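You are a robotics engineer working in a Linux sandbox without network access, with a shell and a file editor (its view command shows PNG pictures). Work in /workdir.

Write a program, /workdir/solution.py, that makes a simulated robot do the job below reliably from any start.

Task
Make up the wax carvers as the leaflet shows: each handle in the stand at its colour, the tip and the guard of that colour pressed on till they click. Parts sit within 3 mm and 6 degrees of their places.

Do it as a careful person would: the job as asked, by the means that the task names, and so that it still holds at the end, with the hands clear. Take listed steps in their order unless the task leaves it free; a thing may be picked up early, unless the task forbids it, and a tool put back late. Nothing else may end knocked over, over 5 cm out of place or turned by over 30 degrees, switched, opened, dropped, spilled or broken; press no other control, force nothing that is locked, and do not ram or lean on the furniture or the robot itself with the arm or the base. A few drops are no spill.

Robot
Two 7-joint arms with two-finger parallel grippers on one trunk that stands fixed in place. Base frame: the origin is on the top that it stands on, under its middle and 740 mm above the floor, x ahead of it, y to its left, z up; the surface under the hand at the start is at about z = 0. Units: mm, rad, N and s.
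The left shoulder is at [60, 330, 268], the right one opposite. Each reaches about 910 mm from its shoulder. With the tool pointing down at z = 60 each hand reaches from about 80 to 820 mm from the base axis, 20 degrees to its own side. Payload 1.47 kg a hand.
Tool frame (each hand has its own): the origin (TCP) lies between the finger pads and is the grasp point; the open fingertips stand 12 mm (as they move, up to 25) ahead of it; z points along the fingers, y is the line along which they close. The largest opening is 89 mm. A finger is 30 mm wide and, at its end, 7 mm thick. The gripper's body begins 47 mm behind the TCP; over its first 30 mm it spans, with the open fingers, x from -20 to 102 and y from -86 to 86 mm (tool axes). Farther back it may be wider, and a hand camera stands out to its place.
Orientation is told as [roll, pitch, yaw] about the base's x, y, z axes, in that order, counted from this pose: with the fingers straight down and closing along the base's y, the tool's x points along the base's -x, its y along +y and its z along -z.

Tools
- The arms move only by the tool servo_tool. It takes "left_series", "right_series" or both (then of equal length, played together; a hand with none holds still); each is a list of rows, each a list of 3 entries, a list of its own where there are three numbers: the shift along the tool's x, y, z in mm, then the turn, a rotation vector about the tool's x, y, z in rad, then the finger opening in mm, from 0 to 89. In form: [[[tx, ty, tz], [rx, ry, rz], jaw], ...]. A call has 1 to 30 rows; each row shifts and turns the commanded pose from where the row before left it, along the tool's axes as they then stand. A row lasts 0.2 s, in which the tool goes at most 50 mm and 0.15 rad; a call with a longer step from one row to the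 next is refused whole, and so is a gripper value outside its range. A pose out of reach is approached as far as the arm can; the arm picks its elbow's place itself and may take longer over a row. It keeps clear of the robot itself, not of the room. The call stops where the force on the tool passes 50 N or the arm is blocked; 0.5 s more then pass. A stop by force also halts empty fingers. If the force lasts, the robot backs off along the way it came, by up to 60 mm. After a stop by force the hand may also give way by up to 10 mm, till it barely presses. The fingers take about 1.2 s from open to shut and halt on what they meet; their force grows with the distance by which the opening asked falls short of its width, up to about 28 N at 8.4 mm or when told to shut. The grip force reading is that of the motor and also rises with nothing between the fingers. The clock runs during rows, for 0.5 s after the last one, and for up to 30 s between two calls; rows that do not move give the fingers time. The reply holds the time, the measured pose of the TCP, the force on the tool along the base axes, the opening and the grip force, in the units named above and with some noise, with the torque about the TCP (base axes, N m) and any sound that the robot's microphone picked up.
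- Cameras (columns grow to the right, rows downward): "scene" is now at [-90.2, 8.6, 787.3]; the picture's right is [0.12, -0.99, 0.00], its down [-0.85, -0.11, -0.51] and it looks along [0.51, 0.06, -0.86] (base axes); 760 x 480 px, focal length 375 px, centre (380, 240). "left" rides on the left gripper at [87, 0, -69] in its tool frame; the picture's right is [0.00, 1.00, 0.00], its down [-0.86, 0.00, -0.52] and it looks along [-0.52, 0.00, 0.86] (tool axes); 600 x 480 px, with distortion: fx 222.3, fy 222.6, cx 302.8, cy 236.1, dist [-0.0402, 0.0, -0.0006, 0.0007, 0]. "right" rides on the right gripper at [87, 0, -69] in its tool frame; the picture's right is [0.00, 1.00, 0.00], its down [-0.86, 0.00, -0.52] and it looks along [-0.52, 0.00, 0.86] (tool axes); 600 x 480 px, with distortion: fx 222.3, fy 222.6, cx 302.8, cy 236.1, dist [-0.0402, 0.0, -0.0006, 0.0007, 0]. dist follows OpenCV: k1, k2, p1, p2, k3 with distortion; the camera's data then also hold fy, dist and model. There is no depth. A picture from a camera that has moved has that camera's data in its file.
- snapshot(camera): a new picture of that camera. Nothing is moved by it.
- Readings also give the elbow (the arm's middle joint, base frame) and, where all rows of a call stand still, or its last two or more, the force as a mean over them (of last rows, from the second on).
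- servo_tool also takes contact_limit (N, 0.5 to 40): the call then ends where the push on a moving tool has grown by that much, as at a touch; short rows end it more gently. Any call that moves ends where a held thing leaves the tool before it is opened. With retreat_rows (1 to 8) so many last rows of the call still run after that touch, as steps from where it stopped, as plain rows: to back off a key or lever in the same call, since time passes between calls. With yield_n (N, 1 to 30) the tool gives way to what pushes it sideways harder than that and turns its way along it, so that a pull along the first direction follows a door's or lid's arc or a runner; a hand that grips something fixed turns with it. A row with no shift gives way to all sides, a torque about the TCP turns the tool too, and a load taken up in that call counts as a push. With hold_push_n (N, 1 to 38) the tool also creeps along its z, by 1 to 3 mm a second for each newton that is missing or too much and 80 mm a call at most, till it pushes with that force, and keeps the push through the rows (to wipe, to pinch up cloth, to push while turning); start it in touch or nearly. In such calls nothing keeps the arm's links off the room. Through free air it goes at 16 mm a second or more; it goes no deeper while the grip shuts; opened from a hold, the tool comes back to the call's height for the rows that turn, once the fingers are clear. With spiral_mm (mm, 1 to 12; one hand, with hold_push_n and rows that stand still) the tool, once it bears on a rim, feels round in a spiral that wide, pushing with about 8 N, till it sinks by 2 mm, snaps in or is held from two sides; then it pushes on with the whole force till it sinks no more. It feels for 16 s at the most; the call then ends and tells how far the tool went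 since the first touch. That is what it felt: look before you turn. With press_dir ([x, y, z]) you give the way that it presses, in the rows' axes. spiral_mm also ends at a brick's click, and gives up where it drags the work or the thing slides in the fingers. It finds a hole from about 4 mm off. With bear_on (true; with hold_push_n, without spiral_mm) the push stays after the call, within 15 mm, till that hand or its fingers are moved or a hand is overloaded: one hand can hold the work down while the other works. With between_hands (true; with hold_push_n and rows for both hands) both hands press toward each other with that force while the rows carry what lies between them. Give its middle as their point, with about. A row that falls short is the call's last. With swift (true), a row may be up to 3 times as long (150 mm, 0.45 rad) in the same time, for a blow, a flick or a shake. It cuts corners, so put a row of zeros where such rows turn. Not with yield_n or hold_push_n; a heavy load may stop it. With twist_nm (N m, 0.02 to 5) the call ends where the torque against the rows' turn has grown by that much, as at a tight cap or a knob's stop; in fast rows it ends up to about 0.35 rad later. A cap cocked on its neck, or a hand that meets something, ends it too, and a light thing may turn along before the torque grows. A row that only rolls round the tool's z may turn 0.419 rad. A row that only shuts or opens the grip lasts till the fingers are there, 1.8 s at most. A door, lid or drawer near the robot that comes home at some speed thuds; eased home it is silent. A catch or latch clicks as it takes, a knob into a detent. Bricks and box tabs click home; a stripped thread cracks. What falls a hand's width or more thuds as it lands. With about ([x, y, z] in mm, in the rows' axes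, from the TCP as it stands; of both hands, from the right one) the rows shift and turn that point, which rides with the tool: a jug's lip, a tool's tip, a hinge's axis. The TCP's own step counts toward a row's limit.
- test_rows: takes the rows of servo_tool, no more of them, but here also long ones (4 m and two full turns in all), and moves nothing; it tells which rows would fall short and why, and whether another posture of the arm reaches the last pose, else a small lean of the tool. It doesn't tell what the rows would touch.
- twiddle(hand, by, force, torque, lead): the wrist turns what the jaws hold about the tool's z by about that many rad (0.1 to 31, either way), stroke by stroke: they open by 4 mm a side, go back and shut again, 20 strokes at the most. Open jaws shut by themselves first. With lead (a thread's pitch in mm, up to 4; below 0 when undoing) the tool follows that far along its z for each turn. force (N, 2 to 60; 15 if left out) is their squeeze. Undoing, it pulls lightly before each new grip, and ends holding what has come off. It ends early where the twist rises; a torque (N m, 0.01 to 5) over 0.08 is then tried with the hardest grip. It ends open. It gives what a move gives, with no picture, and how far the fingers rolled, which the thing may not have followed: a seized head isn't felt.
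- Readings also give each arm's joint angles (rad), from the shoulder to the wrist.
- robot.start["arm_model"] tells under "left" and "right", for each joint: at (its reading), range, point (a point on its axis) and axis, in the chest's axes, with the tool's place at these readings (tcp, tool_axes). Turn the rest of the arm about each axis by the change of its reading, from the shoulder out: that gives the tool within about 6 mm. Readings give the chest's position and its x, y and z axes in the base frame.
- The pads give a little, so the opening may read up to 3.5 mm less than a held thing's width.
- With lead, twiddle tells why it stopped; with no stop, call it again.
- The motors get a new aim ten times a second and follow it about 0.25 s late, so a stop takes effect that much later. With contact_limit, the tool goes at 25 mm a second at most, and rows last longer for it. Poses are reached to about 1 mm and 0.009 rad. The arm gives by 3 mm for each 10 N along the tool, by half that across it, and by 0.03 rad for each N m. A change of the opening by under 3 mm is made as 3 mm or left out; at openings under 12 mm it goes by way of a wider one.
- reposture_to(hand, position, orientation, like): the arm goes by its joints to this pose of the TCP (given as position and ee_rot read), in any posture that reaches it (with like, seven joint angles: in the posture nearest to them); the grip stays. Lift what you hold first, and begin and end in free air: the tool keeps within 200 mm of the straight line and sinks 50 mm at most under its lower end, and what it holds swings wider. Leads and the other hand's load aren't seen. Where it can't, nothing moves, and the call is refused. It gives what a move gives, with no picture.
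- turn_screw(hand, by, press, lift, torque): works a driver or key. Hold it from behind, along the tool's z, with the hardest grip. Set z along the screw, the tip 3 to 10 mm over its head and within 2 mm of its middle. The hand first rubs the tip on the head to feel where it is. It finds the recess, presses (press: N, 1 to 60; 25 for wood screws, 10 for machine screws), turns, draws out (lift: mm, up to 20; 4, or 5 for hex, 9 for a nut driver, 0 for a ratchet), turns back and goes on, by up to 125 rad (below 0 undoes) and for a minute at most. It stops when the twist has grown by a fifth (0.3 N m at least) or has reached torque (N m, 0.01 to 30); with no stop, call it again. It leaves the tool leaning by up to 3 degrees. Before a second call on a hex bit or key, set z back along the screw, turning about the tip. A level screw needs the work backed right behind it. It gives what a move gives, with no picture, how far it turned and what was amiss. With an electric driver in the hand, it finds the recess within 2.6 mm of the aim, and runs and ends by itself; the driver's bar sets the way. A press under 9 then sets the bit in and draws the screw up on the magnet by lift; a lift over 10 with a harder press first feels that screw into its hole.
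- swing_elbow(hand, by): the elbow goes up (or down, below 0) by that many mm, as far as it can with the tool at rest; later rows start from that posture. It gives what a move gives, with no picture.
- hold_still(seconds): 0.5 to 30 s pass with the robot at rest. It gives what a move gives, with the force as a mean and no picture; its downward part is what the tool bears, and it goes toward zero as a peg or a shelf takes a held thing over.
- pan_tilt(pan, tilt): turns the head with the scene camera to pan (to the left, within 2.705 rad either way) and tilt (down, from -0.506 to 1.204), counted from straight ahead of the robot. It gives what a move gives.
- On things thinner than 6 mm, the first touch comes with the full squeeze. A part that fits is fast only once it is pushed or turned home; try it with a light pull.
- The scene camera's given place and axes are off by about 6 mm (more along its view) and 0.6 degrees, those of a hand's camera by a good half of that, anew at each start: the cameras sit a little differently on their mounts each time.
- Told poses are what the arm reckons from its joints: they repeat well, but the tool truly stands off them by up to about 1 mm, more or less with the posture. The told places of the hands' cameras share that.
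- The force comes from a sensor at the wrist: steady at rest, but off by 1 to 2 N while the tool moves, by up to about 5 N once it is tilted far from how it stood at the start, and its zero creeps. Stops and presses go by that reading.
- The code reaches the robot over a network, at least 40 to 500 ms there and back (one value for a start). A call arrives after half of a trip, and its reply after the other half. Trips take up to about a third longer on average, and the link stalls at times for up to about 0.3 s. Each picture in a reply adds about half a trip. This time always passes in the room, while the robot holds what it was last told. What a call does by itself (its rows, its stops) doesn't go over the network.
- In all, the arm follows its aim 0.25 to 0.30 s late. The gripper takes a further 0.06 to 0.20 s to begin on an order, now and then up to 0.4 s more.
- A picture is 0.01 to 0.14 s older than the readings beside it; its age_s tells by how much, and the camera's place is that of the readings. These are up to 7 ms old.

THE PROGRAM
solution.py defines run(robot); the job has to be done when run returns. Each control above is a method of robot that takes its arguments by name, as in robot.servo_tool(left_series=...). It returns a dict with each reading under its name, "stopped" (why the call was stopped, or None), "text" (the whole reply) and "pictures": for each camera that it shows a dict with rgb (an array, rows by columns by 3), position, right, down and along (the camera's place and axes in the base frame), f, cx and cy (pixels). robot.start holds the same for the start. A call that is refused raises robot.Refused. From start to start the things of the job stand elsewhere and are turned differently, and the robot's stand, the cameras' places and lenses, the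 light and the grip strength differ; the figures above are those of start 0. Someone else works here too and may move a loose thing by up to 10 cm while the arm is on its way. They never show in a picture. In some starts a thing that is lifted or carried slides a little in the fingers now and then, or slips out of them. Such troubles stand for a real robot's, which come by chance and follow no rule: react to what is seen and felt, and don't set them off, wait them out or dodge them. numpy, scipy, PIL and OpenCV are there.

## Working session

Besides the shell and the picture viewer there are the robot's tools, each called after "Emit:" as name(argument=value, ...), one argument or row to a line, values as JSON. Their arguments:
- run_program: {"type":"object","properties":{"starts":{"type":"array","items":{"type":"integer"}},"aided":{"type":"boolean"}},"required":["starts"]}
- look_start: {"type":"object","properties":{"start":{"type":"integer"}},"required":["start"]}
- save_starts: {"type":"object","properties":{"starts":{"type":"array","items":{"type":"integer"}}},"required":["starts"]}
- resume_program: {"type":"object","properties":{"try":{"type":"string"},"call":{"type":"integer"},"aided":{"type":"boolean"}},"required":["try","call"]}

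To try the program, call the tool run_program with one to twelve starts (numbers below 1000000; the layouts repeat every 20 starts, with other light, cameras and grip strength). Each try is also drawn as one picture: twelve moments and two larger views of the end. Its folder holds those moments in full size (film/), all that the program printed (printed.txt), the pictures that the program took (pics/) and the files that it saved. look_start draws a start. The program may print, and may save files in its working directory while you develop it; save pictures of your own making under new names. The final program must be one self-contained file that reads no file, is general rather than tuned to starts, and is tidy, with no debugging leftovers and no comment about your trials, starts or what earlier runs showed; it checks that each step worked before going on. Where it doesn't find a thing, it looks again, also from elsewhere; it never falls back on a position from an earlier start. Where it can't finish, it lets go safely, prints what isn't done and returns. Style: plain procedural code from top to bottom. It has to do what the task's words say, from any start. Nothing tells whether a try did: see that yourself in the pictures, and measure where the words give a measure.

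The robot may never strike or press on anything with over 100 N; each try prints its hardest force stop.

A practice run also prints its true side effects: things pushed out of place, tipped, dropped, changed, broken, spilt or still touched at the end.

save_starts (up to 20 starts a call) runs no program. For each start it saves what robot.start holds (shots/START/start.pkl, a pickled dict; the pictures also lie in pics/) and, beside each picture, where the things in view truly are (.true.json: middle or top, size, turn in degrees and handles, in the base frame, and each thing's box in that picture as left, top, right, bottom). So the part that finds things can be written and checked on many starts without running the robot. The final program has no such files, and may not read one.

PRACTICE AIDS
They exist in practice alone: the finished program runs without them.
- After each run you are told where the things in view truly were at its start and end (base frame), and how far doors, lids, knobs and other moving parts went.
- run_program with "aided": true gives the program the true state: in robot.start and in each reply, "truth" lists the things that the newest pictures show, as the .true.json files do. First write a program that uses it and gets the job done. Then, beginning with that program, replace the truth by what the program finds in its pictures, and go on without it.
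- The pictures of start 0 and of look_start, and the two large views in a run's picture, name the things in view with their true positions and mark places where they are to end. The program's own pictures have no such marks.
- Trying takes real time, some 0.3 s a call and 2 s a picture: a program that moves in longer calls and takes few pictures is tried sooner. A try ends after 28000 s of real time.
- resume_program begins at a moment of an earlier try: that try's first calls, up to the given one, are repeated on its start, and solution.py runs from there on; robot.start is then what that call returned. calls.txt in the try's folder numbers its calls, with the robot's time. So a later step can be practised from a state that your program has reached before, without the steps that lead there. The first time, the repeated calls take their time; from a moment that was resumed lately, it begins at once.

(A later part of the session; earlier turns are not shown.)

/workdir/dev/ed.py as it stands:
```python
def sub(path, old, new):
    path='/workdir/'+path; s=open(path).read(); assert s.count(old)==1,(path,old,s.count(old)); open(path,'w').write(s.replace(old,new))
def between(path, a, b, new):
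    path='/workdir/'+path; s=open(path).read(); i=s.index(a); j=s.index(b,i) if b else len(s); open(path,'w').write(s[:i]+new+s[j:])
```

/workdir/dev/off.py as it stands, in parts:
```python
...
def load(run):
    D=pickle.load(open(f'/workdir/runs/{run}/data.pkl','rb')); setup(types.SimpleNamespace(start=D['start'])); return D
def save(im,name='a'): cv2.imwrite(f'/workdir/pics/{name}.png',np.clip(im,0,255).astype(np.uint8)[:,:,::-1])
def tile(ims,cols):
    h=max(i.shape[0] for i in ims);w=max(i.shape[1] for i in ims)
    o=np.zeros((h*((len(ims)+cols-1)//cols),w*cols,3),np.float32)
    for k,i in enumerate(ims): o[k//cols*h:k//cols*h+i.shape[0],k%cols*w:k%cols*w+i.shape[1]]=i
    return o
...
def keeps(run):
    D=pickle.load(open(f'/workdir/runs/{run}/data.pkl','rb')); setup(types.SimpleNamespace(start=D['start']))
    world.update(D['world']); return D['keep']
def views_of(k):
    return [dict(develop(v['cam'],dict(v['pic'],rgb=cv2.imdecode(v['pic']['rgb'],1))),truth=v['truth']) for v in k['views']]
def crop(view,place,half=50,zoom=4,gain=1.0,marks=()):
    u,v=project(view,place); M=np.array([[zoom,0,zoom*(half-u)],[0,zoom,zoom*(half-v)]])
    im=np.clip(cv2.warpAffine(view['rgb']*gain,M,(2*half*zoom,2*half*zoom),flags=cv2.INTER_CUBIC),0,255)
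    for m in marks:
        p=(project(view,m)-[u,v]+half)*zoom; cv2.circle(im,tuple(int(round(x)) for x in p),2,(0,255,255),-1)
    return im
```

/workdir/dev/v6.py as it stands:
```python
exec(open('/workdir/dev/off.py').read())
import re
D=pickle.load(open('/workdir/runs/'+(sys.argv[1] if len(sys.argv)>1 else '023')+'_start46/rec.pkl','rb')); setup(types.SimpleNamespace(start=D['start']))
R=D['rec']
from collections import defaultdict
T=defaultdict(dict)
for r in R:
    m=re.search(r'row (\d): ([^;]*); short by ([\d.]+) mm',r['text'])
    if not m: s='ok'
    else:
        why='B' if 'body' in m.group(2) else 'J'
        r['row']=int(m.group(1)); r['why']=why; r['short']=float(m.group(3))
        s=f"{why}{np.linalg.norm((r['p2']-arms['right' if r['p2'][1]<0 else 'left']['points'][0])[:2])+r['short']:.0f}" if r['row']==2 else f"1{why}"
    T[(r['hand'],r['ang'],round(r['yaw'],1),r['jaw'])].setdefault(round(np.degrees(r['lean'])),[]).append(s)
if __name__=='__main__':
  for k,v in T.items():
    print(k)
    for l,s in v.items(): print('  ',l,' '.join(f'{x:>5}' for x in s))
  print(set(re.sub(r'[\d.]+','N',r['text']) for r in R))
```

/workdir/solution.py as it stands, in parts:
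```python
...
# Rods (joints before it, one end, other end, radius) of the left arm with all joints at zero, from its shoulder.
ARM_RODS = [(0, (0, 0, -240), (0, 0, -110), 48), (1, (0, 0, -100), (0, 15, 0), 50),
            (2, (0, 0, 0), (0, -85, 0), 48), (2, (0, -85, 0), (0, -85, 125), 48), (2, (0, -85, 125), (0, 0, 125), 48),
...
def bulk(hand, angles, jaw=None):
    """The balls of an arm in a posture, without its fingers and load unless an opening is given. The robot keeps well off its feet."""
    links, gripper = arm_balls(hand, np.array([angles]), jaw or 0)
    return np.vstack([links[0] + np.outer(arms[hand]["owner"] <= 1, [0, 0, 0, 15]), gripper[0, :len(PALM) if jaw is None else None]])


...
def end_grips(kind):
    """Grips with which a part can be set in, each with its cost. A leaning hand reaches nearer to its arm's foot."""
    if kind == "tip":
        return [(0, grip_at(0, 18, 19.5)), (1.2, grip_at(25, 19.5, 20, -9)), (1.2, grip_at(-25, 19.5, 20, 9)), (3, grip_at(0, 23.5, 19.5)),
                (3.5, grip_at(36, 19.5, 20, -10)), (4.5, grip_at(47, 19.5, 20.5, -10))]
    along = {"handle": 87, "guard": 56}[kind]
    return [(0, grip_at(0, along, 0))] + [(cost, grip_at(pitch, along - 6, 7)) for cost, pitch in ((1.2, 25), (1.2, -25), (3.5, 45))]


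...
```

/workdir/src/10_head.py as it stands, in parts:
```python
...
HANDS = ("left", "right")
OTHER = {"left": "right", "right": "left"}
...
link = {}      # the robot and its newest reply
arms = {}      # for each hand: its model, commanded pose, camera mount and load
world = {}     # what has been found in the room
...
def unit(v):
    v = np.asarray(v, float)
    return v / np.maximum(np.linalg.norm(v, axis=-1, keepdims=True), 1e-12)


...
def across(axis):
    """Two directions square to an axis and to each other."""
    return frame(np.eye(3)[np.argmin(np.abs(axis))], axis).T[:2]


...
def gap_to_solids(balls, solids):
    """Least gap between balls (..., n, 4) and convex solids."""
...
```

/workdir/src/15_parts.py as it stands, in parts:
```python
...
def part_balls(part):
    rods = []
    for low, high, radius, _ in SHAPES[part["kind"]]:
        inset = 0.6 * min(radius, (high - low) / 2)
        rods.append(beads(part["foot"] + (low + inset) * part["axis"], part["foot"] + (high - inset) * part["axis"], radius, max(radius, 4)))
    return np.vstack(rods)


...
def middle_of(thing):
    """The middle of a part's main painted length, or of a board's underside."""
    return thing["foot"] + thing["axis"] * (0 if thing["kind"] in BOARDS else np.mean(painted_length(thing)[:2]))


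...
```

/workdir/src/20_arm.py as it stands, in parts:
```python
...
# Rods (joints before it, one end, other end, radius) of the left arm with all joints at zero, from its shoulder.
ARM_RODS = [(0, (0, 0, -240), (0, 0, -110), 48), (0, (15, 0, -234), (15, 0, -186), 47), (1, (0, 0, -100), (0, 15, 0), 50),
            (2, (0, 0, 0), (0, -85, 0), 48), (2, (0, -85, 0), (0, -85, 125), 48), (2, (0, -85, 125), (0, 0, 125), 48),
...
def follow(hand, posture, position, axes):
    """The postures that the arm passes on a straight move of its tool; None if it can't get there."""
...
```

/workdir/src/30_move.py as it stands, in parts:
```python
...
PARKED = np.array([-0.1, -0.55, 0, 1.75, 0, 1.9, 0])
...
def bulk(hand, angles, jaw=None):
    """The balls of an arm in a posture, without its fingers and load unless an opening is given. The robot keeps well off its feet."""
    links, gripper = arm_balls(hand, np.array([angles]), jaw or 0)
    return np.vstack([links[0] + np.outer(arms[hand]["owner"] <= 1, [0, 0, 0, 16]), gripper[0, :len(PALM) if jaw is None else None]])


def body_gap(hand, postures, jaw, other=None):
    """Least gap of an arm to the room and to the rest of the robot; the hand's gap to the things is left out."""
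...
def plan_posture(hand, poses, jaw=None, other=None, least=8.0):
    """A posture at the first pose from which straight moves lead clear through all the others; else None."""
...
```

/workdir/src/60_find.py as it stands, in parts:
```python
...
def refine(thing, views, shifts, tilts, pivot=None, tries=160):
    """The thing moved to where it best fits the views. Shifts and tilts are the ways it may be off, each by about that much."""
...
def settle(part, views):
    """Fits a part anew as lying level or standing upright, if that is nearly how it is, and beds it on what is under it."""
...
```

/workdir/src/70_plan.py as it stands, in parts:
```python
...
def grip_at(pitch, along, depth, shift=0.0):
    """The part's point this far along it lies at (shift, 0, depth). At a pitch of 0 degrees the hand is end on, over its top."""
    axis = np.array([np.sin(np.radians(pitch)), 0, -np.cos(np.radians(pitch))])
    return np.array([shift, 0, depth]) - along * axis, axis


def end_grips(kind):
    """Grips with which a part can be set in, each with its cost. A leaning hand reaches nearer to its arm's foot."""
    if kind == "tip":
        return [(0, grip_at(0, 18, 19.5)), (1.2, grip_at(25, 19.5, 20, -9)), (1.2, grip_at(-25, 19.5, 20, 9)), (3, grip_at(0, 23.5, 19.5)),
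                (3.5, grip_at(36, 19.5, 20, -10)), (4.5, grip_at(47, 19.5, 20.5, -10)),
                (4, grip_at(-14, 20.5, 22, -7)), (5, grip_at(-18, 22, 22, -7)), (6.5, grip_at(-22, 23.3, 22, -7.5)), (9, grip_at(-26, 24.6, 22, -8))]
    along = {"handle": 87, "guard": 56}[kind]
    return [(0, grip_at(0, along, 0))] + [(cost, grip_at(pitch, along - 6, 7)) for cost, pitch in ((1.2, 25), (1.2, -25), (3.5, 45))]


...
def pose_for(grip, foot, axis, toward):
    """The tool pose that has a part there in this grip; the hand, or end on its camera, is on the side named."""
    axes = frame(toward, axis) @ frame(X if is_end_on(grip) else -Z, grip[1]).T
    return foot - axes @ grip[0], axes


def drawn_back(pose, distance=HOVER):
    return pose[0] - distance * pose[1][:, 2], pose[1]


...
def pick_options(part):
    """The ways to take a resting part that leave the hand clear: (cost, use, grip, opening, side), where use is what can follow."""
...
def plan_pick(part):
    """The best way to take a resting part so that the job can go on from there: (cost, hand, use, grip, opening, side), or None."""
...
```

Emit:
run_program(
  starts=[46],
  aided=true,
)

```text
start 46: the program ran to its end; ended at 235 s after 503 calls; force stops 0; side effects: none; picture: runs/024_start46/film.png
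truly, at the start (base frame, mm): needle carver handle middle [205.0, 221.0, 23.0], turned -113.0 degrees; spoon carver handle middle [248.0, 320.0, 23.0], turned -113.0 degrees; ball carver handle middle [191.0, 188.0, 23.0], turned -113.0 degrees; hook carver handle middle [234.0, 288.0, 23.0], turned -113.0 degrees; loop carver handle middle [219.0, 254.0, 23.0], turned -113.0 degrees; needle tip middle [159.0, -284.0, 36.0], turned -92.0 degrees; tip guard middle [307.0, -190.0, 8.0], turned 111.0 degrees; spoon tip middle [156.0, -364.0, 36.0], turned -92.0 degrees; tip guard middle [344.0, -307.0, 8.0], turned 33.0 degrees; ball tip middle [161.0, -204.0, 34.0], turned -92.0 degrees; tip guard middle [186.0, -318.0, 8.0], turned -3.0 degrees; hook tip middle [157.0, -324.0, 36.0], turned -92.0 degrees; tip guard middle [286.0, -396.0, 8.0], turned -23.0 degrees; loop tip middle [160.0, -244.0, 36.0], turned -92.0 degrees; tip guard middle [279.0, -109.0, 8.0], turned -159.0 degrees; carver set leaflet middle [462.0, -9.0, 133.0], turned -93.0 degrees
truly, at the end (base frame, mm): needle carver handle middle [205.0, 221.0, 23.0], turned -113.0 degrees; spoon carver handle middle [248.0, 320.0, 23.0], turned -113.0 degrees; ball carver handle middle [191.0, 188.0, 23.0], turned -113.0 degrees; hook carver handle middle [234.0, 288.0, 23.0], turned -113.0 degrees; loop carver handle middle [219.0, 254.0, 23.0], turned -113.0 degrees; needle tip middle [159.0, -284.0, 36.0], turned -92.0 degrees; tip guard middle [307.0, -190.0, 8.0], turned 111.0 degrees; spoon tip middle [156.0, -364.0, 36.0], turned -92.0 degrees; tip guard middle [344.0, -307.0, 8.0], turned 33.0 degrees; ball tip middle [161.0, -204.0, 34.0], turned -92.0 degrees; tip guard middle [186.0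, -318.0, 8.0], turned -3.0 degrees; hook tip middle [157.0, -324.0, 36.0], turned -92.0 degrees; tip guard middle [286.0, -396.0, 8.0], turned -23.0 degrees; loop tip middle [160.0, -244.0, 36.0], turned -92.0 degrees; tip guard middle [279.0, -109.0, 8.0], turned -159.0 degrees
468
```

```bash
cd /workdir && python3 dev/v6.py 024 | cut -c1-200 | head -60
```

```text
('right', -1.2, 0, 19)
   20   B94   B94   B94   B94   B95   B96   B98   J98   B98   B93   B93   B95
   28   J84   B90   B93   B95   B98  B100  B100  B100  B100   B95   B95   B95
   47    ok   B94   B99  B104  B104  B104  B104  B104   B99   B99   B99   B99
('right', -0.8, 0, 19)
   20   B98   B98   B98   B98  B100  B113  B110  B103  B103   B96   B96   B96
   28   J90   B95   B98  B100  B104  B105  B105  B105  B105   B99   B99   B99
   47   B89   B99  B105  B109  B109  B109  B109  B109  B105  B101  B101  B101
('right', -0.4, 0, 19)
   20   B99   B99  B100  J117  B115  B113  B110  B106  B106   B96   B96   B96
   28   B94   B99  B101  B104  B108  B109  B109  B109  B109   B99   B99   B99
   47   B92  B102  B109  B112  B112  B112  B112  B112  B109  B103  B103  B103
('right', 0.0, 0, 19)
   20   B98   B99  B100  J117  B114  B113  B110  B108  B108   B96   B96   B96
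   28   B95  B100  B103  B105  B108  B110  B110  B110  B110   B99   B99   B99
   47   B92  B104  B109  B114  B114  B114  B114  B114  B109  B103  B103  B103
('right', 0.4, 0, 19)
   20   B95   B98  B100  J117  B114  B113  B110  B106  B106   B95   B95   B95
   28   B94   B99  B101  B104  B108  B109  B109  B109  B109   B98   B98   B98
   47   B92  B102  B107  B112  B112  B112  B112  B112  B109  B100  B100  B100
('right', 0.8, 0, 19)
   20   B93   B95   B96   B98  B100  B113  B110  B103  B103   B91   B91   B94
   28   J90   B95   B98  B100  B103  B105  B105  B105  B105   B94   B94   B94
   47   B89   B99  B104  B109  B109  B109  B109  B109  B105   B98   B98   B98
('right', 1.2, 0, 19)
   20   B93   B89   B90   B92   B94   B96  B110   B98   B98   B91   B86   B93
   28   B84   B90   B93   B95   B98  B100  B100  B100  B100   B89   B89   B89
   47    ok   B94   B99  B104  B104  B104  B104  B104   B99   B93   B93   B93
('right', 1.57, 0, 19)
   20   B93   B90   B90   B90   B90   B91  B110   B98   B94   B91   B90   B93
   28    ok   B84   B88   B90   B93   B95   B95   B95   B95   B91   B93   B93
   47    ok   B87   B94   B97   B97   B97   B98   B98   B96   B95   B95   B95
('left', 0.4, 0, 19)
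   20   B98   B98  B100  J117  B115  B113  B110  B106  B106   B96   B96   B96
   28   B94   B99  B101  B104  B106  B109  B109  B109  B109   B99   B99   B99
   47   B91  B102  B107  B112  B112  B112  B112  B112  B108  B103  B103  B103
('left', 0, 0, 19)
   20   B98   B99  B100  J117  B114  B113  B110  B108  B108   B96   B96   B96
   28   B94   B99  B101  B105  B108  B109  B109  B109  B109   B99   B99   B99
   47   B92  B102  B109  B112  B112  B112  B112  B112  B109  B103  B103  B103
('left', -0.4, 0, 19)
   20   B95   B98  B100  J117  B114  B113  B110  B106  B106   B94   B94   B94
   28   B94   B99  B101  B104  B106  B109  B109  B109  B109   B96   B96   B96
   47   B91  B102  B107  B112  B112  B112  B112  B112  B108  B100  B100  B100
('left', -0.8, 0, 19)
   20   B93   B95   B96   B98  B100  B113  B110  B103  B103   B91   B90   B94
   28   J90   B95   B98  B100  B103  B105  B105  B105  B105   B93   B93   B93
   47   B87   B99  B104  B109  B109  B109  B109  B109  B105   B96   B96   B96
('left', -1.2, 0, 19)
   20   B93   B89   B90   B92   B94   B96  B110   B98   B98   B91   B86   B93
   28   B84   B89   B91   B94   B98  B100  B100  B100  B100   B89   B89   B89
   47    ok   B92   B99  B102  B102  B102  B102  B103   B99   B93   B93   B93
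{'every row is in reach', "right hand would fall short: row N (row N: the arm would meet the robot's body; short by N mm and N rad; no clear posture reaches the last pose from here; it does with the t
```

```bash
cd /workdir && cat > /tmp/e.py <<'EOF'
exec(open('/workdir/dev/ed.py').read())
sub('src/20_arm.py', "ARM_RODS = [(0, (0, 0, -240), (0, 0, -110), 48), (1,", "ARM_RODS = [(0, (0, 0, -240), (0, 0, -110), 48), (0, (15, 0, -234), (15, 0, -186), 47), (1,")
sub('src/30_move.py', "[0, 0, 0, 15])", "[0, 0, 0, 16])")
sub('src/70_plan.py', """(4.5, grip_at(47, 19.5, 20.5, -10))]
""", """(4.5, grip_at(47, 19.5, 20.5, -10)),
                (4, grip_at(-14, 20.5, 22, -7)), (5, grip_at(-18, 22, 22, -7)), (6.5, grip_at(-22, 23.3, 22, -7.5)), (9, grip_at(-26, 24.6, 22, -8))]
""")
EOF
python3 /tmp/e.py; cat dev/t_plan.py; cat > dev/v7.py <<'EOF'
exec(open('/workdir/dev/off.py').read())
for run in ('022_start46','022_start49'):
    keeps(run)
    D=pickle.load(open(f'/workdir/runs/{run}/data.pkl','rb'))
    for h in HANDS:
        arms[h]['holes']=D['keep'][-1]['holes'][h]; arms[h]['jaw']=28
        link['reply'][h+'_joint angles']=PARKED
    for c in ('blue','purple'):
        p=world['parts']['tip',c]; p['failed']=[]
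        t=time.time(); r=plan_pick(p)
        print(run,c,p['foot'],r and (round(r[0],1),r[1],r[2],round(np.degrees(np.arctan2(r[3][1][0],-r[3][1][2]))),r[3][0],r[4],r[5]),round(time.time()-t,1))
        ok=set()
        for cost,use,grip,jaw,toward in pick_options(p):
            pose=pose_for(grip,p['foot'],p['axis'],toward)
            for h in HANDS:
                q=plan_posture(h,[drawn_back(pose),pose],jaw,bulk(OTHER[h],PARKED),10)
                if q is not None: ok.add((h,round(np.degrees(np.arctan2(grip[1][0],-grip[1][2]))),round(np.degrees(np.arctan2(toward[1],toward[0]))),jaw,round(float(body_gap(h,follow(h,q,*pose),jaw,bulk(OTHER[h],PARKED)).min()),1)))
        print('   ',sorted(ok))
EOF
python3 dev/v7.py
```

```text
exec(open('/workdir/dev/off.py').read())
def world_of(n):
    shot(n if int(n)<40 else 20); W=pickle.load(open(f'/workdir/dev/worlds/{n}.pkl','rb')); world.update(W['world'])
    for h in HANDS:
        arms[h]['holes']=stand_holes(world['stand']['middle'],world['stand']['angle']); link['reply'][h+'_joint angles']=PARKED.copy()
    world['hole']=dict(yellow=0,blue=1,red=2,purple=3,brown=4)
if __name__=='__main__':
  for n in sys.argv[1:]:
    world_of(n); t0=time.time(); line=[]
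    for k in ('handle','tip','guard'):
        todo=[world['parts'][k,c] for c in COLOURS]; out=[]
        while todo:
            plans=[(plan_pick(p),p) for p in (todo if k=='guard' else todo[:1])]
            o,p=min(plans,key=lambda x:x[0][0] if x[0] else 99); todo=[q for q in todo if q is not p]
            if o is None: out.append('NONE'+str(middle_of(p).round())); 
            else:
                g=o[3]; pitch=np.degrees(np.arctan2(g[1][0],-g[1][2])); s=f"{o[1][0]}{o[0]:.0f}"
                if abs(pitch)%90>1 and abs(pitch)%90<89: s+=f"p{pitch:.0f}"
                if o[2]=='move': s+='MOVE'+('e' if o[4]>60 else '')
                if o[2]=='pass':
                    m=plan_meeting(o[1],p,g); s+=f"z{pose_of(o[1],m[0])[0][2]/50:.0f}"+('t' if m[1][1][2]>-.99 else '')
                out.append(s)
            p.update(foot=hole_of('left',p)+SEAT[k]*Z,axis=Z)
        line.append(' '.join(out))
    print(n,' | '.join(line),round(time.time()-t0),flush=True)
022_start46 blue [ 156.17 -323.09    9.  ] (np.float64(6.4), 'right', 'set', -18, array([-0.2 ,  0.  , 42.92]), 28, array([0.97, 0.26, 0.  ])) 2.4
    [('left', -26, 0, 19, 12.0), ('left', -26, 0, 28, 12.7), ('left', -26, 15, 19, 15.2), ('left', -26, 15, 28, 16.8), ('left', -26, 30, 19, 12.0), ('left', -26, 30, 28, 11.4), ('left', -22, 0, 19, 11.5), ('left', -22, 0, 28, 12.1), ('left', -22, 15, 19, 14.6), ('left', -22, 15, 28, 15.4), ('left', -22, 30, 19, 10.6), ('left', -22, 30, 28, 10.0), ('left', -18, 0, 19, 10.9), ('left', -18, 0, 28, 11.5), ('left', -18, 15, 19, 12.7), ('left', -18, 15, 28, 12.7), ('right', -26, 0, 19, 11.5), ('right', -26, 0, 28, 12.2), ('right', -26, 15, 19, 14.9), ('right', -26, 15, 28, 16.3), ('right', -26, 30, 19, 12.1), ('right', -26, 30, 28, 11.4), ('right', -22, 0, 19, 11.3), ('right',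 -22, 0, 28, 11.9), ('right', -22, 15, 19, 14.7), ('right', -22, 15, 28, 15.4), ('right', -22, 30, 19, 10.6), ('right', -22, 30, 28, 10.0), ('right', -18, 0, 19, 10.8), ('right', -18, 0, 28, 11.4), ('right', -18, 15, 19, 12.8), ('right', -18, 15, 28, 12.8)]
022_start46 purple [ 155.86 -364.03    9.  ] (np.float64(6.1), 'left', 'set', -14, array([-2.04,  0.  , 41.89]), 28, array([1., 0., 0.])) 1.4
    [('left', -26, 15, 19, 14.2), ('left', -26, 15, 28, 12.5), ('left', -26, 30, 19, 10.1), ('left', -22, 15, 19, 12.9), ('left', -22, 15, 28, 11.2), ('left', -18, 15, 19, 11.6), ('left', -18, 15, 28, 9.8), ('left', -14, 0, 19, 10.1), ('left', -14, 0, 28, 10.1), ('left', -14, 15, 19, 10.6), ('right', -26, -60, 19, 11.6), ('right', -26, -45, 19, 14.0), ('right', -26, -45, 28, 13.1), ('right', -26, -30, 19, 17.7), ('right', -26, -30, 28, 18.2), ('right', -26, -15, 19, 21.2), ('right', -26, -15, 28, 22.8), ('right', -26, 0, 19, 18.4), ('right', -26, 0, 28, 17.8), ('right', -26, 15, 19, 14.0), ('right', -26, 15, 28, 12.3), ('right', -26, 30, 19, 10.3), ('right', -22, -60, 19, 10.9), ('right', -22, -45, 19, 13.7), ('right', -22, -45, 28, 12.8), ('right', -22, -30, 19, 16.9), ('right', -22, -30, 28, 17.3), ('right', -22, -15, 19, 20.4), ('right', -22, -15, 28, 21.9), ('right', -22, 0, 19, 17.4), ('right', -22, 0, 28, 16.8), ('right', -22, 15, 19, 13.1), ('right', -22, 15, 28, 11.4), ('right', -18, -45, 19, 13.2), ('right', -18, -45, 28, 12.3), ('right', -18, -30, 19, 16.5), ('right', -18, -30, 28, 16.8), ('right', -18, -15, 19, 17.7), ('right', -18, -15, 28, 17.7), ('right', -18, 0, 19, 16.0), ('right', -18, 0, 28, 15.4), ('right', -18, 15, 19, 11.9), ('right', -18, 15, 28, 10.1)]
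022_start49 blue [ 156.11 -295.97    9.  ] (np.float64(5.8), 'left', 'set', -14, array([-2.04,  0.  , 41.89]), 28, array([0.97, 0.26, 0.  ])) 1.8
    [('left', -26, -15, 19, 11.8), ('left', -26, 0, 19, 14.6), ('left', -26, 0, 28, 13.8), ('left', -26, 15, 19, 17.9), ('left', -26, 15, 28, 18.2), ('left', -26, 30, 19, 21.1), ('left', -26, 30, 28, 22.6), ('left', -26, 45, 19, 19.4), ('left', -26, 45, 28, 18.7), ('left', -26, 60, 19, 15.1), ('left', -26, 60, 28, 13.3), ('left', -26, 75, 19, 11.0), ('left', -22, -15, 19, 11.2), ('left', -22, 0, 19, 14.0), ('left', -22, 0, 28, 13.1), ('left', -22, 15, 19, 17.2), ('left', -22, 15, 28, 17.5), ('left', -22, 30, 19, 20.6), ('left', -22, 30, 28, 22.1), ('left', -22, 45, 19, 18.0), ('left', -22, 45, 28, 17.4), ('left', -22, 60, 19, 13.8), ('left', -22, 60, 28, 12.1), ('left', -18, -15, 19, 10.7), ('left', -18, 0, 19, 13.4), ('left', -18, 0, 28, 12.5), ('left', -18, 15, 19, 16.6), ('left', -18, 15, 28, 16.9), ('left', -18, 30, 19, 18.3), ('left', -18, 30, 28, 18.3), ('left', -18, 45, 19, 16.5), ('left', -18, 45, 28, 15.9), ('left', -18, 60, 19, 12.4), ('left', -18, 60, 28, 10.7), ('left', -14, -15, 19, 10.6), ('left', -14, 0, 19, 10.8), ('left', -14, 0, 28, 10.8), ('left', -14, 15, 19, 10.5), ('left', -14, 15, 28, 10.5), ('left', -14, 30, 19, 10.6), ('left', -14, 30, 28, 10.6), ('left', -14, 45, 19, 10.9), ('left', -14, 45, 28, 10.9), ('left', -14, 60, 19, 11.4), ('right', -26, -15, 19, 11.7), ('right', -26, 0, 19, 14.6), ('right', -26, 0, 28, 13.7), ('right', -26, 15, 19, 17.9), ('right', -26, 15, 28, 18.2), ('right', -26, 30, 19, 21.3), ('right', -26, 30, 28, 22.8), ('right', -26, 45, 19, 18.7), ('right', -26, 45, 28, 18.1), ('right', -26, 60, 19, 15.0), ('right', -26, 60, 28, 13.2), ('right', -26, 75, 19, 10.6), ('right', -22, -15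, 19, 11.1), ('right', -22, 0, 19, 13.8), ('right', -22, 0, 28, 12.9), ('right', -22, 15, 19, 17.0), ('right', -22, 15, 28, 17.4), ('right', -22, 30, 19, 20.6), ('right', -22, 30, 28, 22.1), ('right', -22, 45, 19, 17.9), ('right', -22, 45, 28, 17.3), ('right', -22, 60, 19, 13.6), ('right', -22, 60, 28, 11.8), ('right', -18, 0, 19, 13.3), ('right', -18, 0, 28, 12.4), ('right', -18, 15, 19, 16.6), ('right', -18, 15, 28, 16.9), ('right', -18, 30, 19, 18.0), ('right', -18, 30, 28, 18.0), ('right', -18, 45, 19, 16.5), ('right', -18, 45, 28, 15.9), ('right', -18, 60, 19, 12.4), ('right', -18, 60, 28, 10.6)]
022_start49 purple [ 159.88 -335.57    9.  ] (np.float64(6.4), 'right', 'set', -18, array([-0.2 ,  0.  , 42.92]), 28, array([ 0.97, -0.26,  0.  ])) 1.8
    [('left', -26, 0, 19, 17.7), ('left', -26, 0, 28, 19.0), ('left', -26, 15, 19, 17.4), ('left', -26, 15, 28, 17.1), ('left', -26, 30, 19, 13.0), ('left', -26, 30, 28, 11.6), ('left', -22, 0, 19, 16.9), ('left', -22, 0, 28, 18.2), ('left', -22, 15, 19, 16.0), ('left', -22, 15, 28, 15.8), ('left', -22, 30, 19, 11.7), ('left', -22, 30, 28, 10.3), ('left', -18, 0, 19, 16.4), ('left', -18, 0, 28, 16.4), ('left', -18, 15, 19, 14.5), ('left', -18, 15, 28, 14.3), ('left', -18, 30, 19, 10.3), ('right', -26, -30, 19, 10.5), ('right', -26, -15, 19, 14.2), ('right', -26, -15, 28, 14.3), ('right', -26, 0, 19, 17.6), ('right', -26, 0, 28, 18.9), ('right', -26, 15, 19, 16.9), ('right', -26, 15, 28, 16.6), ('right', -26, 30, 19, 12.9), ('right', -26, 30, 28, 11.5), ('right', -22, -30, 19, 10.2), ('right', -22, -15, 19, 13.4), ('right', -22, -15, 28, 13.4), ('right', -22, 0, 19, 16.8), ('right', -22, 0, 28, 18.1), ('right', -22, 15, 19, 16.0), ('right', -22, 15, 28, 15.8), ('right', -22, 30, 19, 11.7), ('right', -22, 30, 28, 10.3), ('right',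 -18, -15, 19, 12.9), ('right', -18, -15, 28, 13.0), ('right', -18, 0, 19, 16.4), ('right', -18, 0, 28, 16.4), ('right', -18, 15, 19, 14.6), ('right', -18, 15, 28, 14.3), ('right', -18, 30, 19, 10.5)]
```

```bash
cd /workdir && sed -n '/brown guard try 1/,$p' runs/022_start50/log.txt | cut -c1-230 | grep -v -E "socket|lowered True|pressed True|set in True" | head -60
```

```text
[768] == the brown guard try 1 right
[780]  refresh [ 465.9 -173.5    8. ] [0.9, -0.44, 0.0] 0.59 err [-0.8 -0.4  0. ] tilt 90.0/90
[793]  picked right pass foot [-12.    0.   18.6] pitch 90.0 w 15.9
[798]     repos right {} [ 473.8 -128.9  177.7] F [-1.   2.8 -2.2] w 0.0 heard: thud | stopped (right hand): the held thing left the tool
[798]   !! reposture the right arm was stopped (right hand): the held thing left the tool; the commanded pose is now the measured one
[798]   !! hand_over the right arm was stopped (right hand): the held thing left the tool; the commanded pose is now the measured one
[798]   !! take_on the right arm was stopped (right hand): the held thing left the tool; the commanded pose is now the measured one
[802]  LOST ['the brown guard']
[811] == the blue guard try 1 right
[818]  refresh [ 426.3 -349.6    8. ] [0.98, 0.2, 0.0] 0.65 err [ 0.2 -0.3  0. ] tilt 90.0/90
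[832]  picked right pass foot [-12.    0.   18.9] pitch 90.0 w 15.9
[839]  held right foot [-12.    0.   18.9] pitch 90.0 -> foot [-11.9  -0.1  18.2] pitch 90.0 0.58 err [-0.2 -0.4  0.6] tilt 45.0/45
[848]  handed True [400.2   6.9 159.9]
[853]  slide left True [0.5, 0.0, 0.65] foot [ 0.   0.  55.9] pitch -0.3 err [-0.1  0.4  0. ] tilt 0.2/0
[870] == the purple guard try 1 right
[879]  refresh [ 332.9 -159.3    8. ] [0.39, -0.92, 0.0] 0.55 err [ 0.2 -0.2  0. ] tilt 90.0/90
[893]  picked right pass foot [-12.    0.   18.1] pitch 90.0 w 15.1
[903]  held right foot [-12.    0.   18.1] pitch 90.0 -> foot [-12.3  -0.   17.7] pitch 90.0 0.54 err [-0.1 -0.8  0.1] tilt 44.9/45
[912]  handed True [399.3   7.8 158.3]
[916]  slide left True [0.5, 0.0, 0.57] foot [ 0.6  0.  55.5] pitch 0.1 err [ 0.4 -0.2 -0. ] tilt 0.3/0
[932] == the brown guard try 2 right
[941]  refresh [462.7 -91.4  13. ] [-0.37, 0.88, -0.31] 0.4 err [-8.9 27.2 -4.6] tilt 107.8/90
[956]  picked right pass foot [-7.   0.  18.7] pitch 90.0 w 13.5
[957]     repos right {} [457.8 -79.8  98.5] F [-0.2  0.7 -0.5] w 0.0 stopped (right hand): the held thing left the tool
[957]   !! reposture the right arm was stopped (right hand): the held thing left the tool; the commanded pose is now the measured one
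[957]   !! hand_over the right arm was stopped (right hand): the held thing left the tool; the commanded pose is now the measured one
[957]   !! take_on the right arm was stopped (right hand): the held thing left the tool; the commanded pose is now the measured one
[960]  LOST ['the brown guard']
[964] == the brown guard try 3 None
[976]  refresh [498.7 -49.2   8. ] [0.06, -1.0, 0.0] 0.54 err [0.5 0.4 0. ] tilt 90.0/89
[976]   !! pick_up there is no room to take it
[976]   !! take_on there is no room to take it
[980] == the brown guard try 4 None
[994]  refresh [497.9 -49.1   8. ] [0.07, -1.0, 0.0] 0.53 err [0.3 0.5 0. ] tilt 90.0/89
[994]   !! pick_up there is no room to take it
[994]   !! take_on there is no room to take it
[998] == the brown guard try 5 None
[1008]  refresh [499.4 -48.8   8. ] [0.05, -1.0, 0.0] 0.56 err [1.  0.7 0. ] tilt 90.0/89
[1008]   !! pick_up there is no room to take it
[1008]   !! take_on there is no room to take it
[1020]  seen the red guard True [0.55]
[1020]  seen the brown tip True [0.47]
[1020]  seen the yellow guard True [0.44]
[1020]  seen the blue guard True [0.57]
[1020]  seen the purple guard True [0.51]
[1026]  seen the red guard True [0.55]
[1026]  seen the brown tip True [0.44]
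[1026]  seen the yellow guard True [0.46]
[1026]  seen the blue guard True [0.58]
[1026]  seen the purple guard True [0.52]
[1032] cpu 95.63342329599999
```

View /workdir/runs/022_start50/film.png

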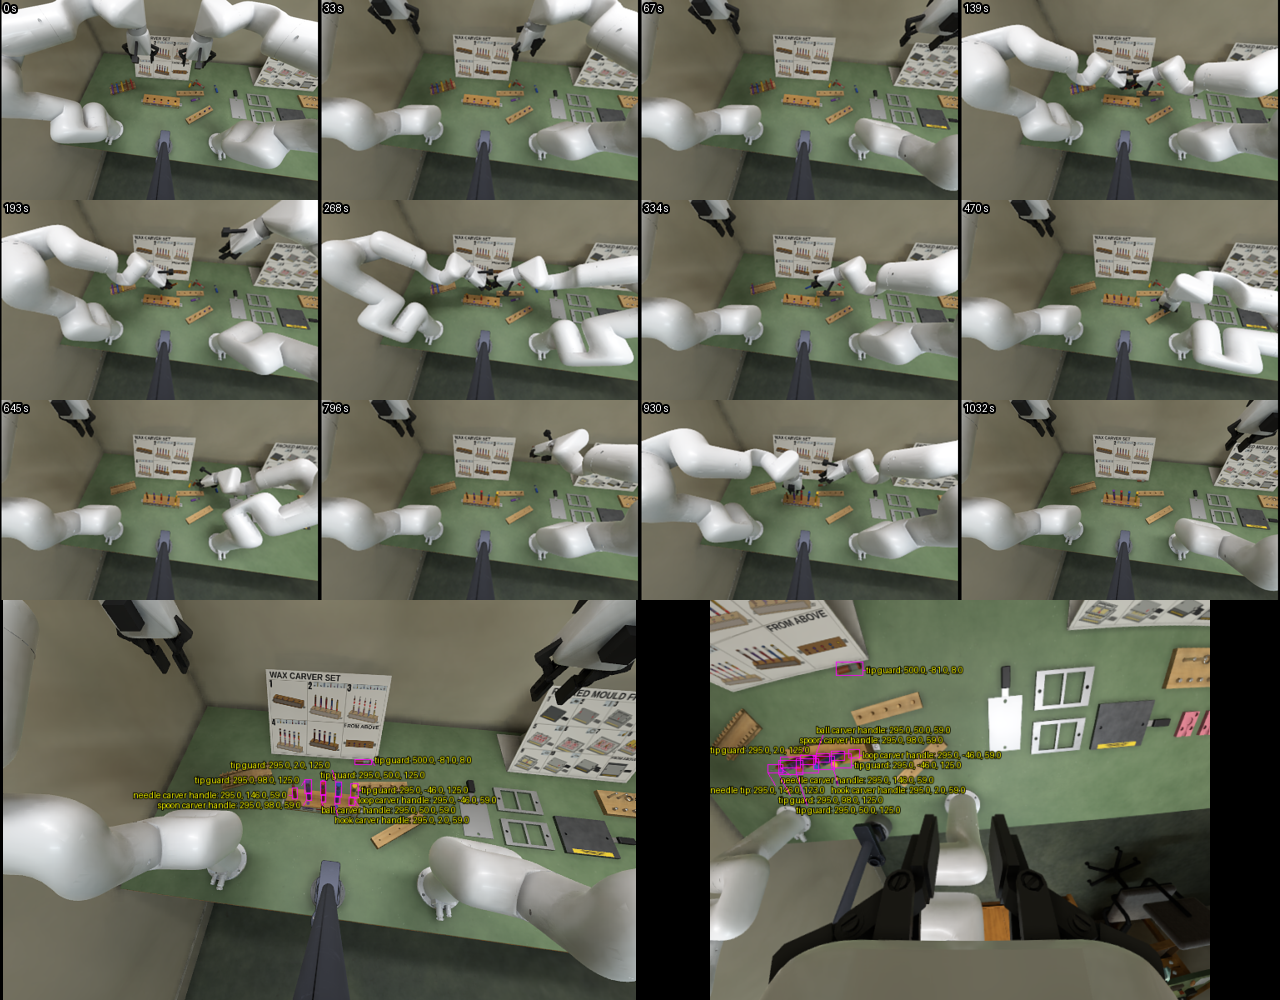

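```bash
cd /workdir && cat dev/t_drop.py; cat src/50_room.py | head -60; cat > dev/v8.py <<'EOF'
exec(open('/workdir/dev/off.py').read())
K=keeps('022_start50')
ks=[k for k in K if k['tag']=='refresh' and k['part']['kind']=='guard' and k['part']['colour']=='brown']
ims=[]
for k in ks[1:3]:
    V=views_of(k); p=k['part']; print(p['foot'],p['axis'],p['match'])
    for v in V: ims.append(crop(v,middle_of(p),60,3,marks=[p['foot'],p['foot']+63*p['axis']]))
    for ax in (p['axis'],-p['axis']):
        g=dict(p,foot=middle_of(p)-17*ax,axis=ax)
        f=settle(refine(g,V,2.5*np.eye(3),0.05*across(ax)),V); print('  ',f['foot'],f['axis'],f['match'])
        ax=unit(ax*[1,1,0]); g=dict(p,foot=middle_of(p)-17*ax,axis=ax)
        f=settle(refine(g,V,2.5*np.eye(3),0.05*across(ax)),V); print('  lev',f['foot'],f['axis'],f['match'])
save(tile(ims,4))
p=world['parts']['guard','brown']; print(world['solids']['leaflet'], gap_to_solids(part_balls(p),[world['solids']['leaflet']]), len(pick_options(p)))
EOF
python3 dev/v8.py
```

```text
_n=__name__; __name__='x'
exec(open('/workdir/dev/t_plan.py').read())
from collections import Counter
def lay(p,R,n):
    r=painted_length(p)[2]
    for _ in range(999):
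        mid=np.array([R.uniform(90,520),R.uniform(-450,450),r]); ax=heading(R.uniform(0,7))
        if p['kind']=='guard' and R.uniform()<0.7: mid[:2]=world['boards']['guard board']['foot'][:2]+R.normal(0,70,2)
        roll=np.cross(Z,ax); dist=R.choice([0,40,200]); last=None
        for s in np.arange(0,dist+1,1.0):
            p.update(foot=mid+s*roll-ax*np.mean(painted_length(p)[:2]),axis=ax); B=part_balls(p)+[0,0,0.5,0]
            base=np.vstack([CAMERA_POST]+[beads((60,y,0),(60,y,10),62) for y in(-330,330)])
            if min(gap_to_solids(B,[s for k,s in enumerate(solids()) if k]),gap_to_balls(B,np.vstack([base]+[part_balls(q) for q in resting_parts(p)])))<0 or not 20<middle_of(p)[0]<600: break
            last=p['foot']
        if last is not None: p['foot']=last; return
if _n=='__main__':
  C=Counter()
  for n in sys.argv[1:]:
    R=np.random.default_rng(int(n))
    for k in ('handle','tip','guard'):
      for rep in range(4):
        world_of(n)
        order=list(SHAPES)
        for q in world['parts'].values():
            if order.index(q['kind'])<order.index(k) or q['kind']==k and R.uniform()<0.5: q.update(foot=hole_of('left',q)+SEAT[q['kind']]*Z,axis=Z)
        p=world['parts'][k,COLOURS[R.integers(5)]]; lay(p,R,n); t0=time.time(); o=plan_pick(p)
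        C[k,o[2] if o else None]+=1
        if o is None:
            B=part_balls(p); near={**{a:gap_to_solids(B,[s]) for a,s in world['solids'].items() if a!='table'},**{a:gap_to_solids(B,board_solids(b)) for a,b in world['boards'].items()},'part':gap_to_balls(B,np.vstack([part_balls(q) for q in resting_parts(p)]))}
            a=min(near,key=near.get); print(n,k,middle_of(p).round()[:2],p['axis'].round(1)[:2],a,round(float(near[a])),'options',len(pick_options(p)),round(time.time()-t0),flush=True)
  print(sorted(C.items(),key=str))


# ---------------------------------------------------------------- the room and the stand

def find_room(view):
    """Finds the stand, roughly, and the room round it in a picture of the head camera. Returns whether it did."""
    grid = level_grid((300, 0), (280, 450), STAND_TOP, 3)
    wood = sample(view, share(view, "wood") - share(view, "table"), grid)
    score, middle, angle = best_match(wood, grid, np.radians(np.arange(50, 131, 4)), 150, slab_pattern(250, 72, 12))
    world["stand"] = {"middle": middle, "angle": angle}
    world["solids"]["stand"] = block(middle, angle, 290, 90, STAND_TOP)
    return score > 0.9 and find_walls(view)


def find_walls(view):
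    """Finds the walls at the table's edges and the leaflet that stands behind the stand. Returns whether it saw the table."""
    grid = level_grid((380, 0), (520, 1000), 0, 4)
    table = sample(view, share(view, "table"), grid)
    labels, _ = ndimage.label(ndimage.binary_opening(table > 0.5, iterations=2))
    top = grid[np.isin(labels, np.flatnonzero(np.bincount(labels.ravel()) > 1500)[1:])]
    if len(top) == 0:
        return False
    back, left = np.percentile(top[:, :2], 99.8, axis=0)
    world["solids"].update({"back wall": np.array([[-1, 0, 0, 10 - back]]), "left wall": np.array([[0, -1, 0, 10 - left]])})

    def foot_pattern(along, aside):
        near = (np.abs(along) < LEAFLET_WIDTH / 2 + 40) & (np.abs(aside) < 24)
        return near * np.where((np.abs(along) < LEAFLET_WIDTH / 2) & (aside < 0), 1.0, -1.0)
    middle = world["stand"]["middle"]
    behind = (grid[..., 0] > middle[0] + 60) & (grid[..., 0] < back - 80) & (np.abs(grid[..., 1] - middle[1]) < 300)
    score, foot, angle = best_match(-table, grid, np.radians(np.arange(66, 115, 2)), 260, foot_pattern, behind - 1.0)
    if score > 0.4:
        row, away = heading(angle), heading(angle - np.pi / 2)
        face = Z * np.sin(LEAFLET_LEAN) - away * np.cos(LEAFLET_LEAN)
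        world["solids"]["leaflet"] = np.array([[*face, face @ foot + 6], [*row, row @ foot + LEAFLET_WIDTH / 2 + 8],
                                               [*-row, LEAFLET_WIDTH / 2 + 8 - row @ foot], [*Z, LEAFLET_HEIGHT], [*away, away @ foot + 200]])
    return True


def stand_holes(middle, angle):
    return np.array([middle[0], middle[1], STAND_TOP]) + np.outer(np.arange(-2, 3) * HOLE_PITCH, heading(angle))


def spots(view, grid, span):
    """How much the colour on a level grid differs from that all round."""
    rgb = np.clip(sample(view, view["rgb"], grid), 0, 254).astype(np.uint8)
    return np.abs(np.log((rgb + 8.0) / (cv2.medianBlur(rgb, span) + 8.0))).sum(2)


def hole_pixels(view):
    """The pixels of the middles of the stand's five holes, or None."""
    def pattern(along, aside):
        beside = np.abs(along) - np.clip(np.round(np.abs(along) / HOLE_PITCH), 0, 2) * HOLE_PITCH
        edge = np.minimum(np.hypot(beside, aside), np.hypot(beside, aside - DOT_OFFSET)) - 6.5
        return np.clip(-edge, -1, 1) * (edge < 4)
    stand = world["stand"]
    matches = []
    for level in STAND_TOP + np.array([0, -7, 7, -14, 14]):
        grid = level_grid(stand["middle"], (90, 170), level, 1.5)
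        near = np.linalg.norm(grid - stand["middle"], axis=-1) < 50
[464.61 -90.99  15.94] [-0.38  0.89 -0.26] 0.36089364705145877
   [462.74 -91.41  13.05] [-0.37  0.88 -0.31] 0.3979941647624462
  lev [461.73 -93.35   8.  ] [-0.31  0.95  0.  ] 0.36905826837873135
   [451.31 -61.95   4.4 ] [ 0.3  -0.94  0.18] 0.5095111231229479
  lev [452.95 -60.95   8.  ] [ 0.24 -0.97  0.  ] 0.5572232726248927
[499.4  -49.16   8.  ] [ 0.05 -1.    0.  ] 0.5152759236568428
   [498.   -49.18   8.  ] [ 0.07 -1.    0.  ] 0.5320428283501994
  lev [498.15 -49.19   8.  ] [ 0.06 -1.    0.  ] 0.5318117416557925
   [501.47 -83.02   8.  ] [-0.13  0.99  0.  ] 0.34857111924086115
  lev [501.47 -83.01   8.  ] [-0.13  0.99  0.  ] 0.3489041142173764
[[  -0.91   -0.03    0.41 -460.22]
 [  -0.03    1.      0.    276.22]
 [   0.03   -1.     -0.    159.78]
 [   0.      0.      1.    270.  ]
 [   1.      0.03    0.    710.34]] 0.13152602734879792 0
```

View /workdir/pics/a.png

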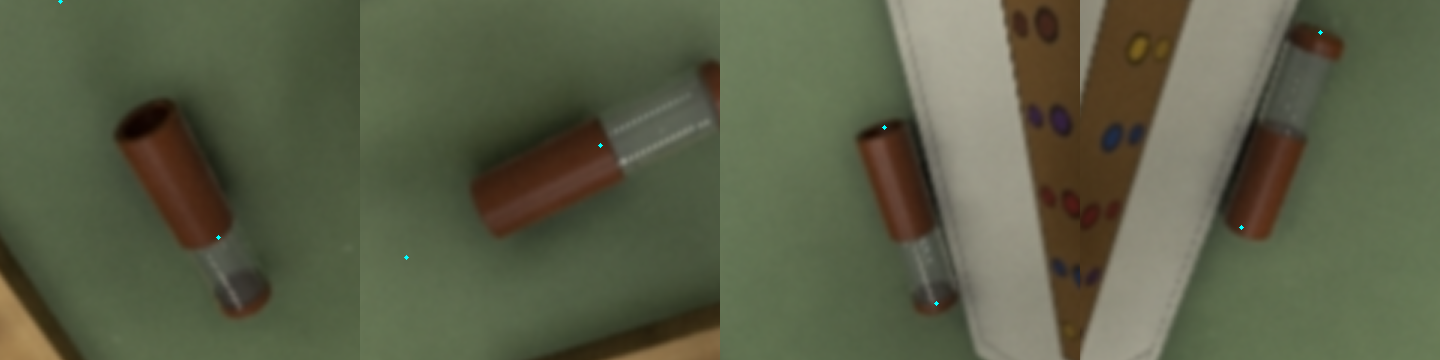

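```bash
cd /workdir && for f in runs/*/log.txt; do awk -v f=$f '/\] == /{p=$0} /picked|handed/{q=$0} /left the tool/&&!/!!/{print f, p, "|", substr(q,1,40), "|", substr($0,1,70)} /slipped from/&&/take_on/{print f,p,"SLIPPED",$1}' $f; done | cut -c6-230; ls runs | wc -l; grep -l "left the tool" runs/*/printed.txt; for f in runs/01[6-9]*/log.txt runs/022*/log.txt; do awk -v f=$f '/\] == /{p=$0} /no longer/&&/take_on/{print f,p,"MOVED",$1} /refresh/&&/lost/{print f,p,"lost"}' $f; done | cut -c6-150
```

```text
016_start0/log.txt [488] == the brown tip try 1 right | [510]  picked right set foot [ 0.   0.   | [513]     repos right {} [251.3  89.5 169.4] F [-1.1  0.4 -0.7] w 0.0 
017_start14/log.txt [1344] == the purple guard try 1 right | [1371]  picked right pass foot [-5.3  0. | [1372]     repos right {} [ 504.  -201.    99.3] F [ 1.1 -0.5 -0.2] w 
019_start48/log.txt [607] == the red guard try 1 right | [647]  handed True [340.1   8.8 158.5] | [650]     repos left {} [317.1  81.1 219.9] F [-0.2 -0.6  0.4] w 0.0 h
019_start49/log.txt [1092] == the brown guard try 1 right | [1135]  handed True [339.6   6.9 157.8] | [1137]     repos left {} [297.6  45.  126.8] F [ 0.6  0.9 -0.7] w 0.0 
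022_start50/log.txt [768] == the brown guard try 1 right | [793]  picked right pass foot [-12.    0 | [798]     repos right {} [ 473.8 -128.9  177.7] F [-1.   2.8 -2.2] w 0
022_start50/log.txt [932] == the brown guard try 2 right | [956]  picked right pass foot [-7.   0.  | [957]     repos right {} [457.8 -79.8  98.5] F [-0.2  0.7 -0.5] w 0.0 
60
runs/016_start0/printed.txt
runs/017_start14/printed.txt
runs/019_start48/printed.txt
runs/019_start49/printed.txt
runs/022_start50/printed.txt
016_start0/log.txt [1696] == the red guard try 2 right lost
016_start0/log.txt [1696] == the red guard try 2 right MOVED [1701]
016_start2/log.txt [1218] == the brown handle try 2 None lost
016_start2/log.txt [1218] == the brown handle try 2 None MOVED [1229]
016_start2/log.txt [1501] == the blue handle try 3 left lost
016_start2/log.txt [1501] == the blue handle try 3 left MOVED [1510]
016_start2/log.txt [1587] == the brown handle try 3 None lost
016_start2/log.txt [1587] == the brown handle try 3 None MOVED [1598]
016_start2/log.txt [1778] == the brown handle try 4 None lost
016_start2/log.txt [1778] == the brown handle try 4 None MOVED [1789]
016_start2/log.txt [2046] == the brown handle try 5 None lost
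016_start2/log.txt [2046] == the brown handle try 5 None MOVED [2057]
016_start2/log.txt [2320] == the blue handle try 6 right lost
016_start2/log.txt [2320] == the blue handle try 6 right MOVED [2330]
016_start2/log.txt [2416] == the brown handle try 6 None lost
016_start2/log.txt [2416] == the brown handle try 6 None MOVED [2426]
016_start2/log.txt [2602] == the brown handle try 7 None lost
016_start2/log.txt [2602] == the brown handle try 7 None MOVED [2612]
019_start44/log.txt [398] == the red handle try 4 right MOVED [411]
```

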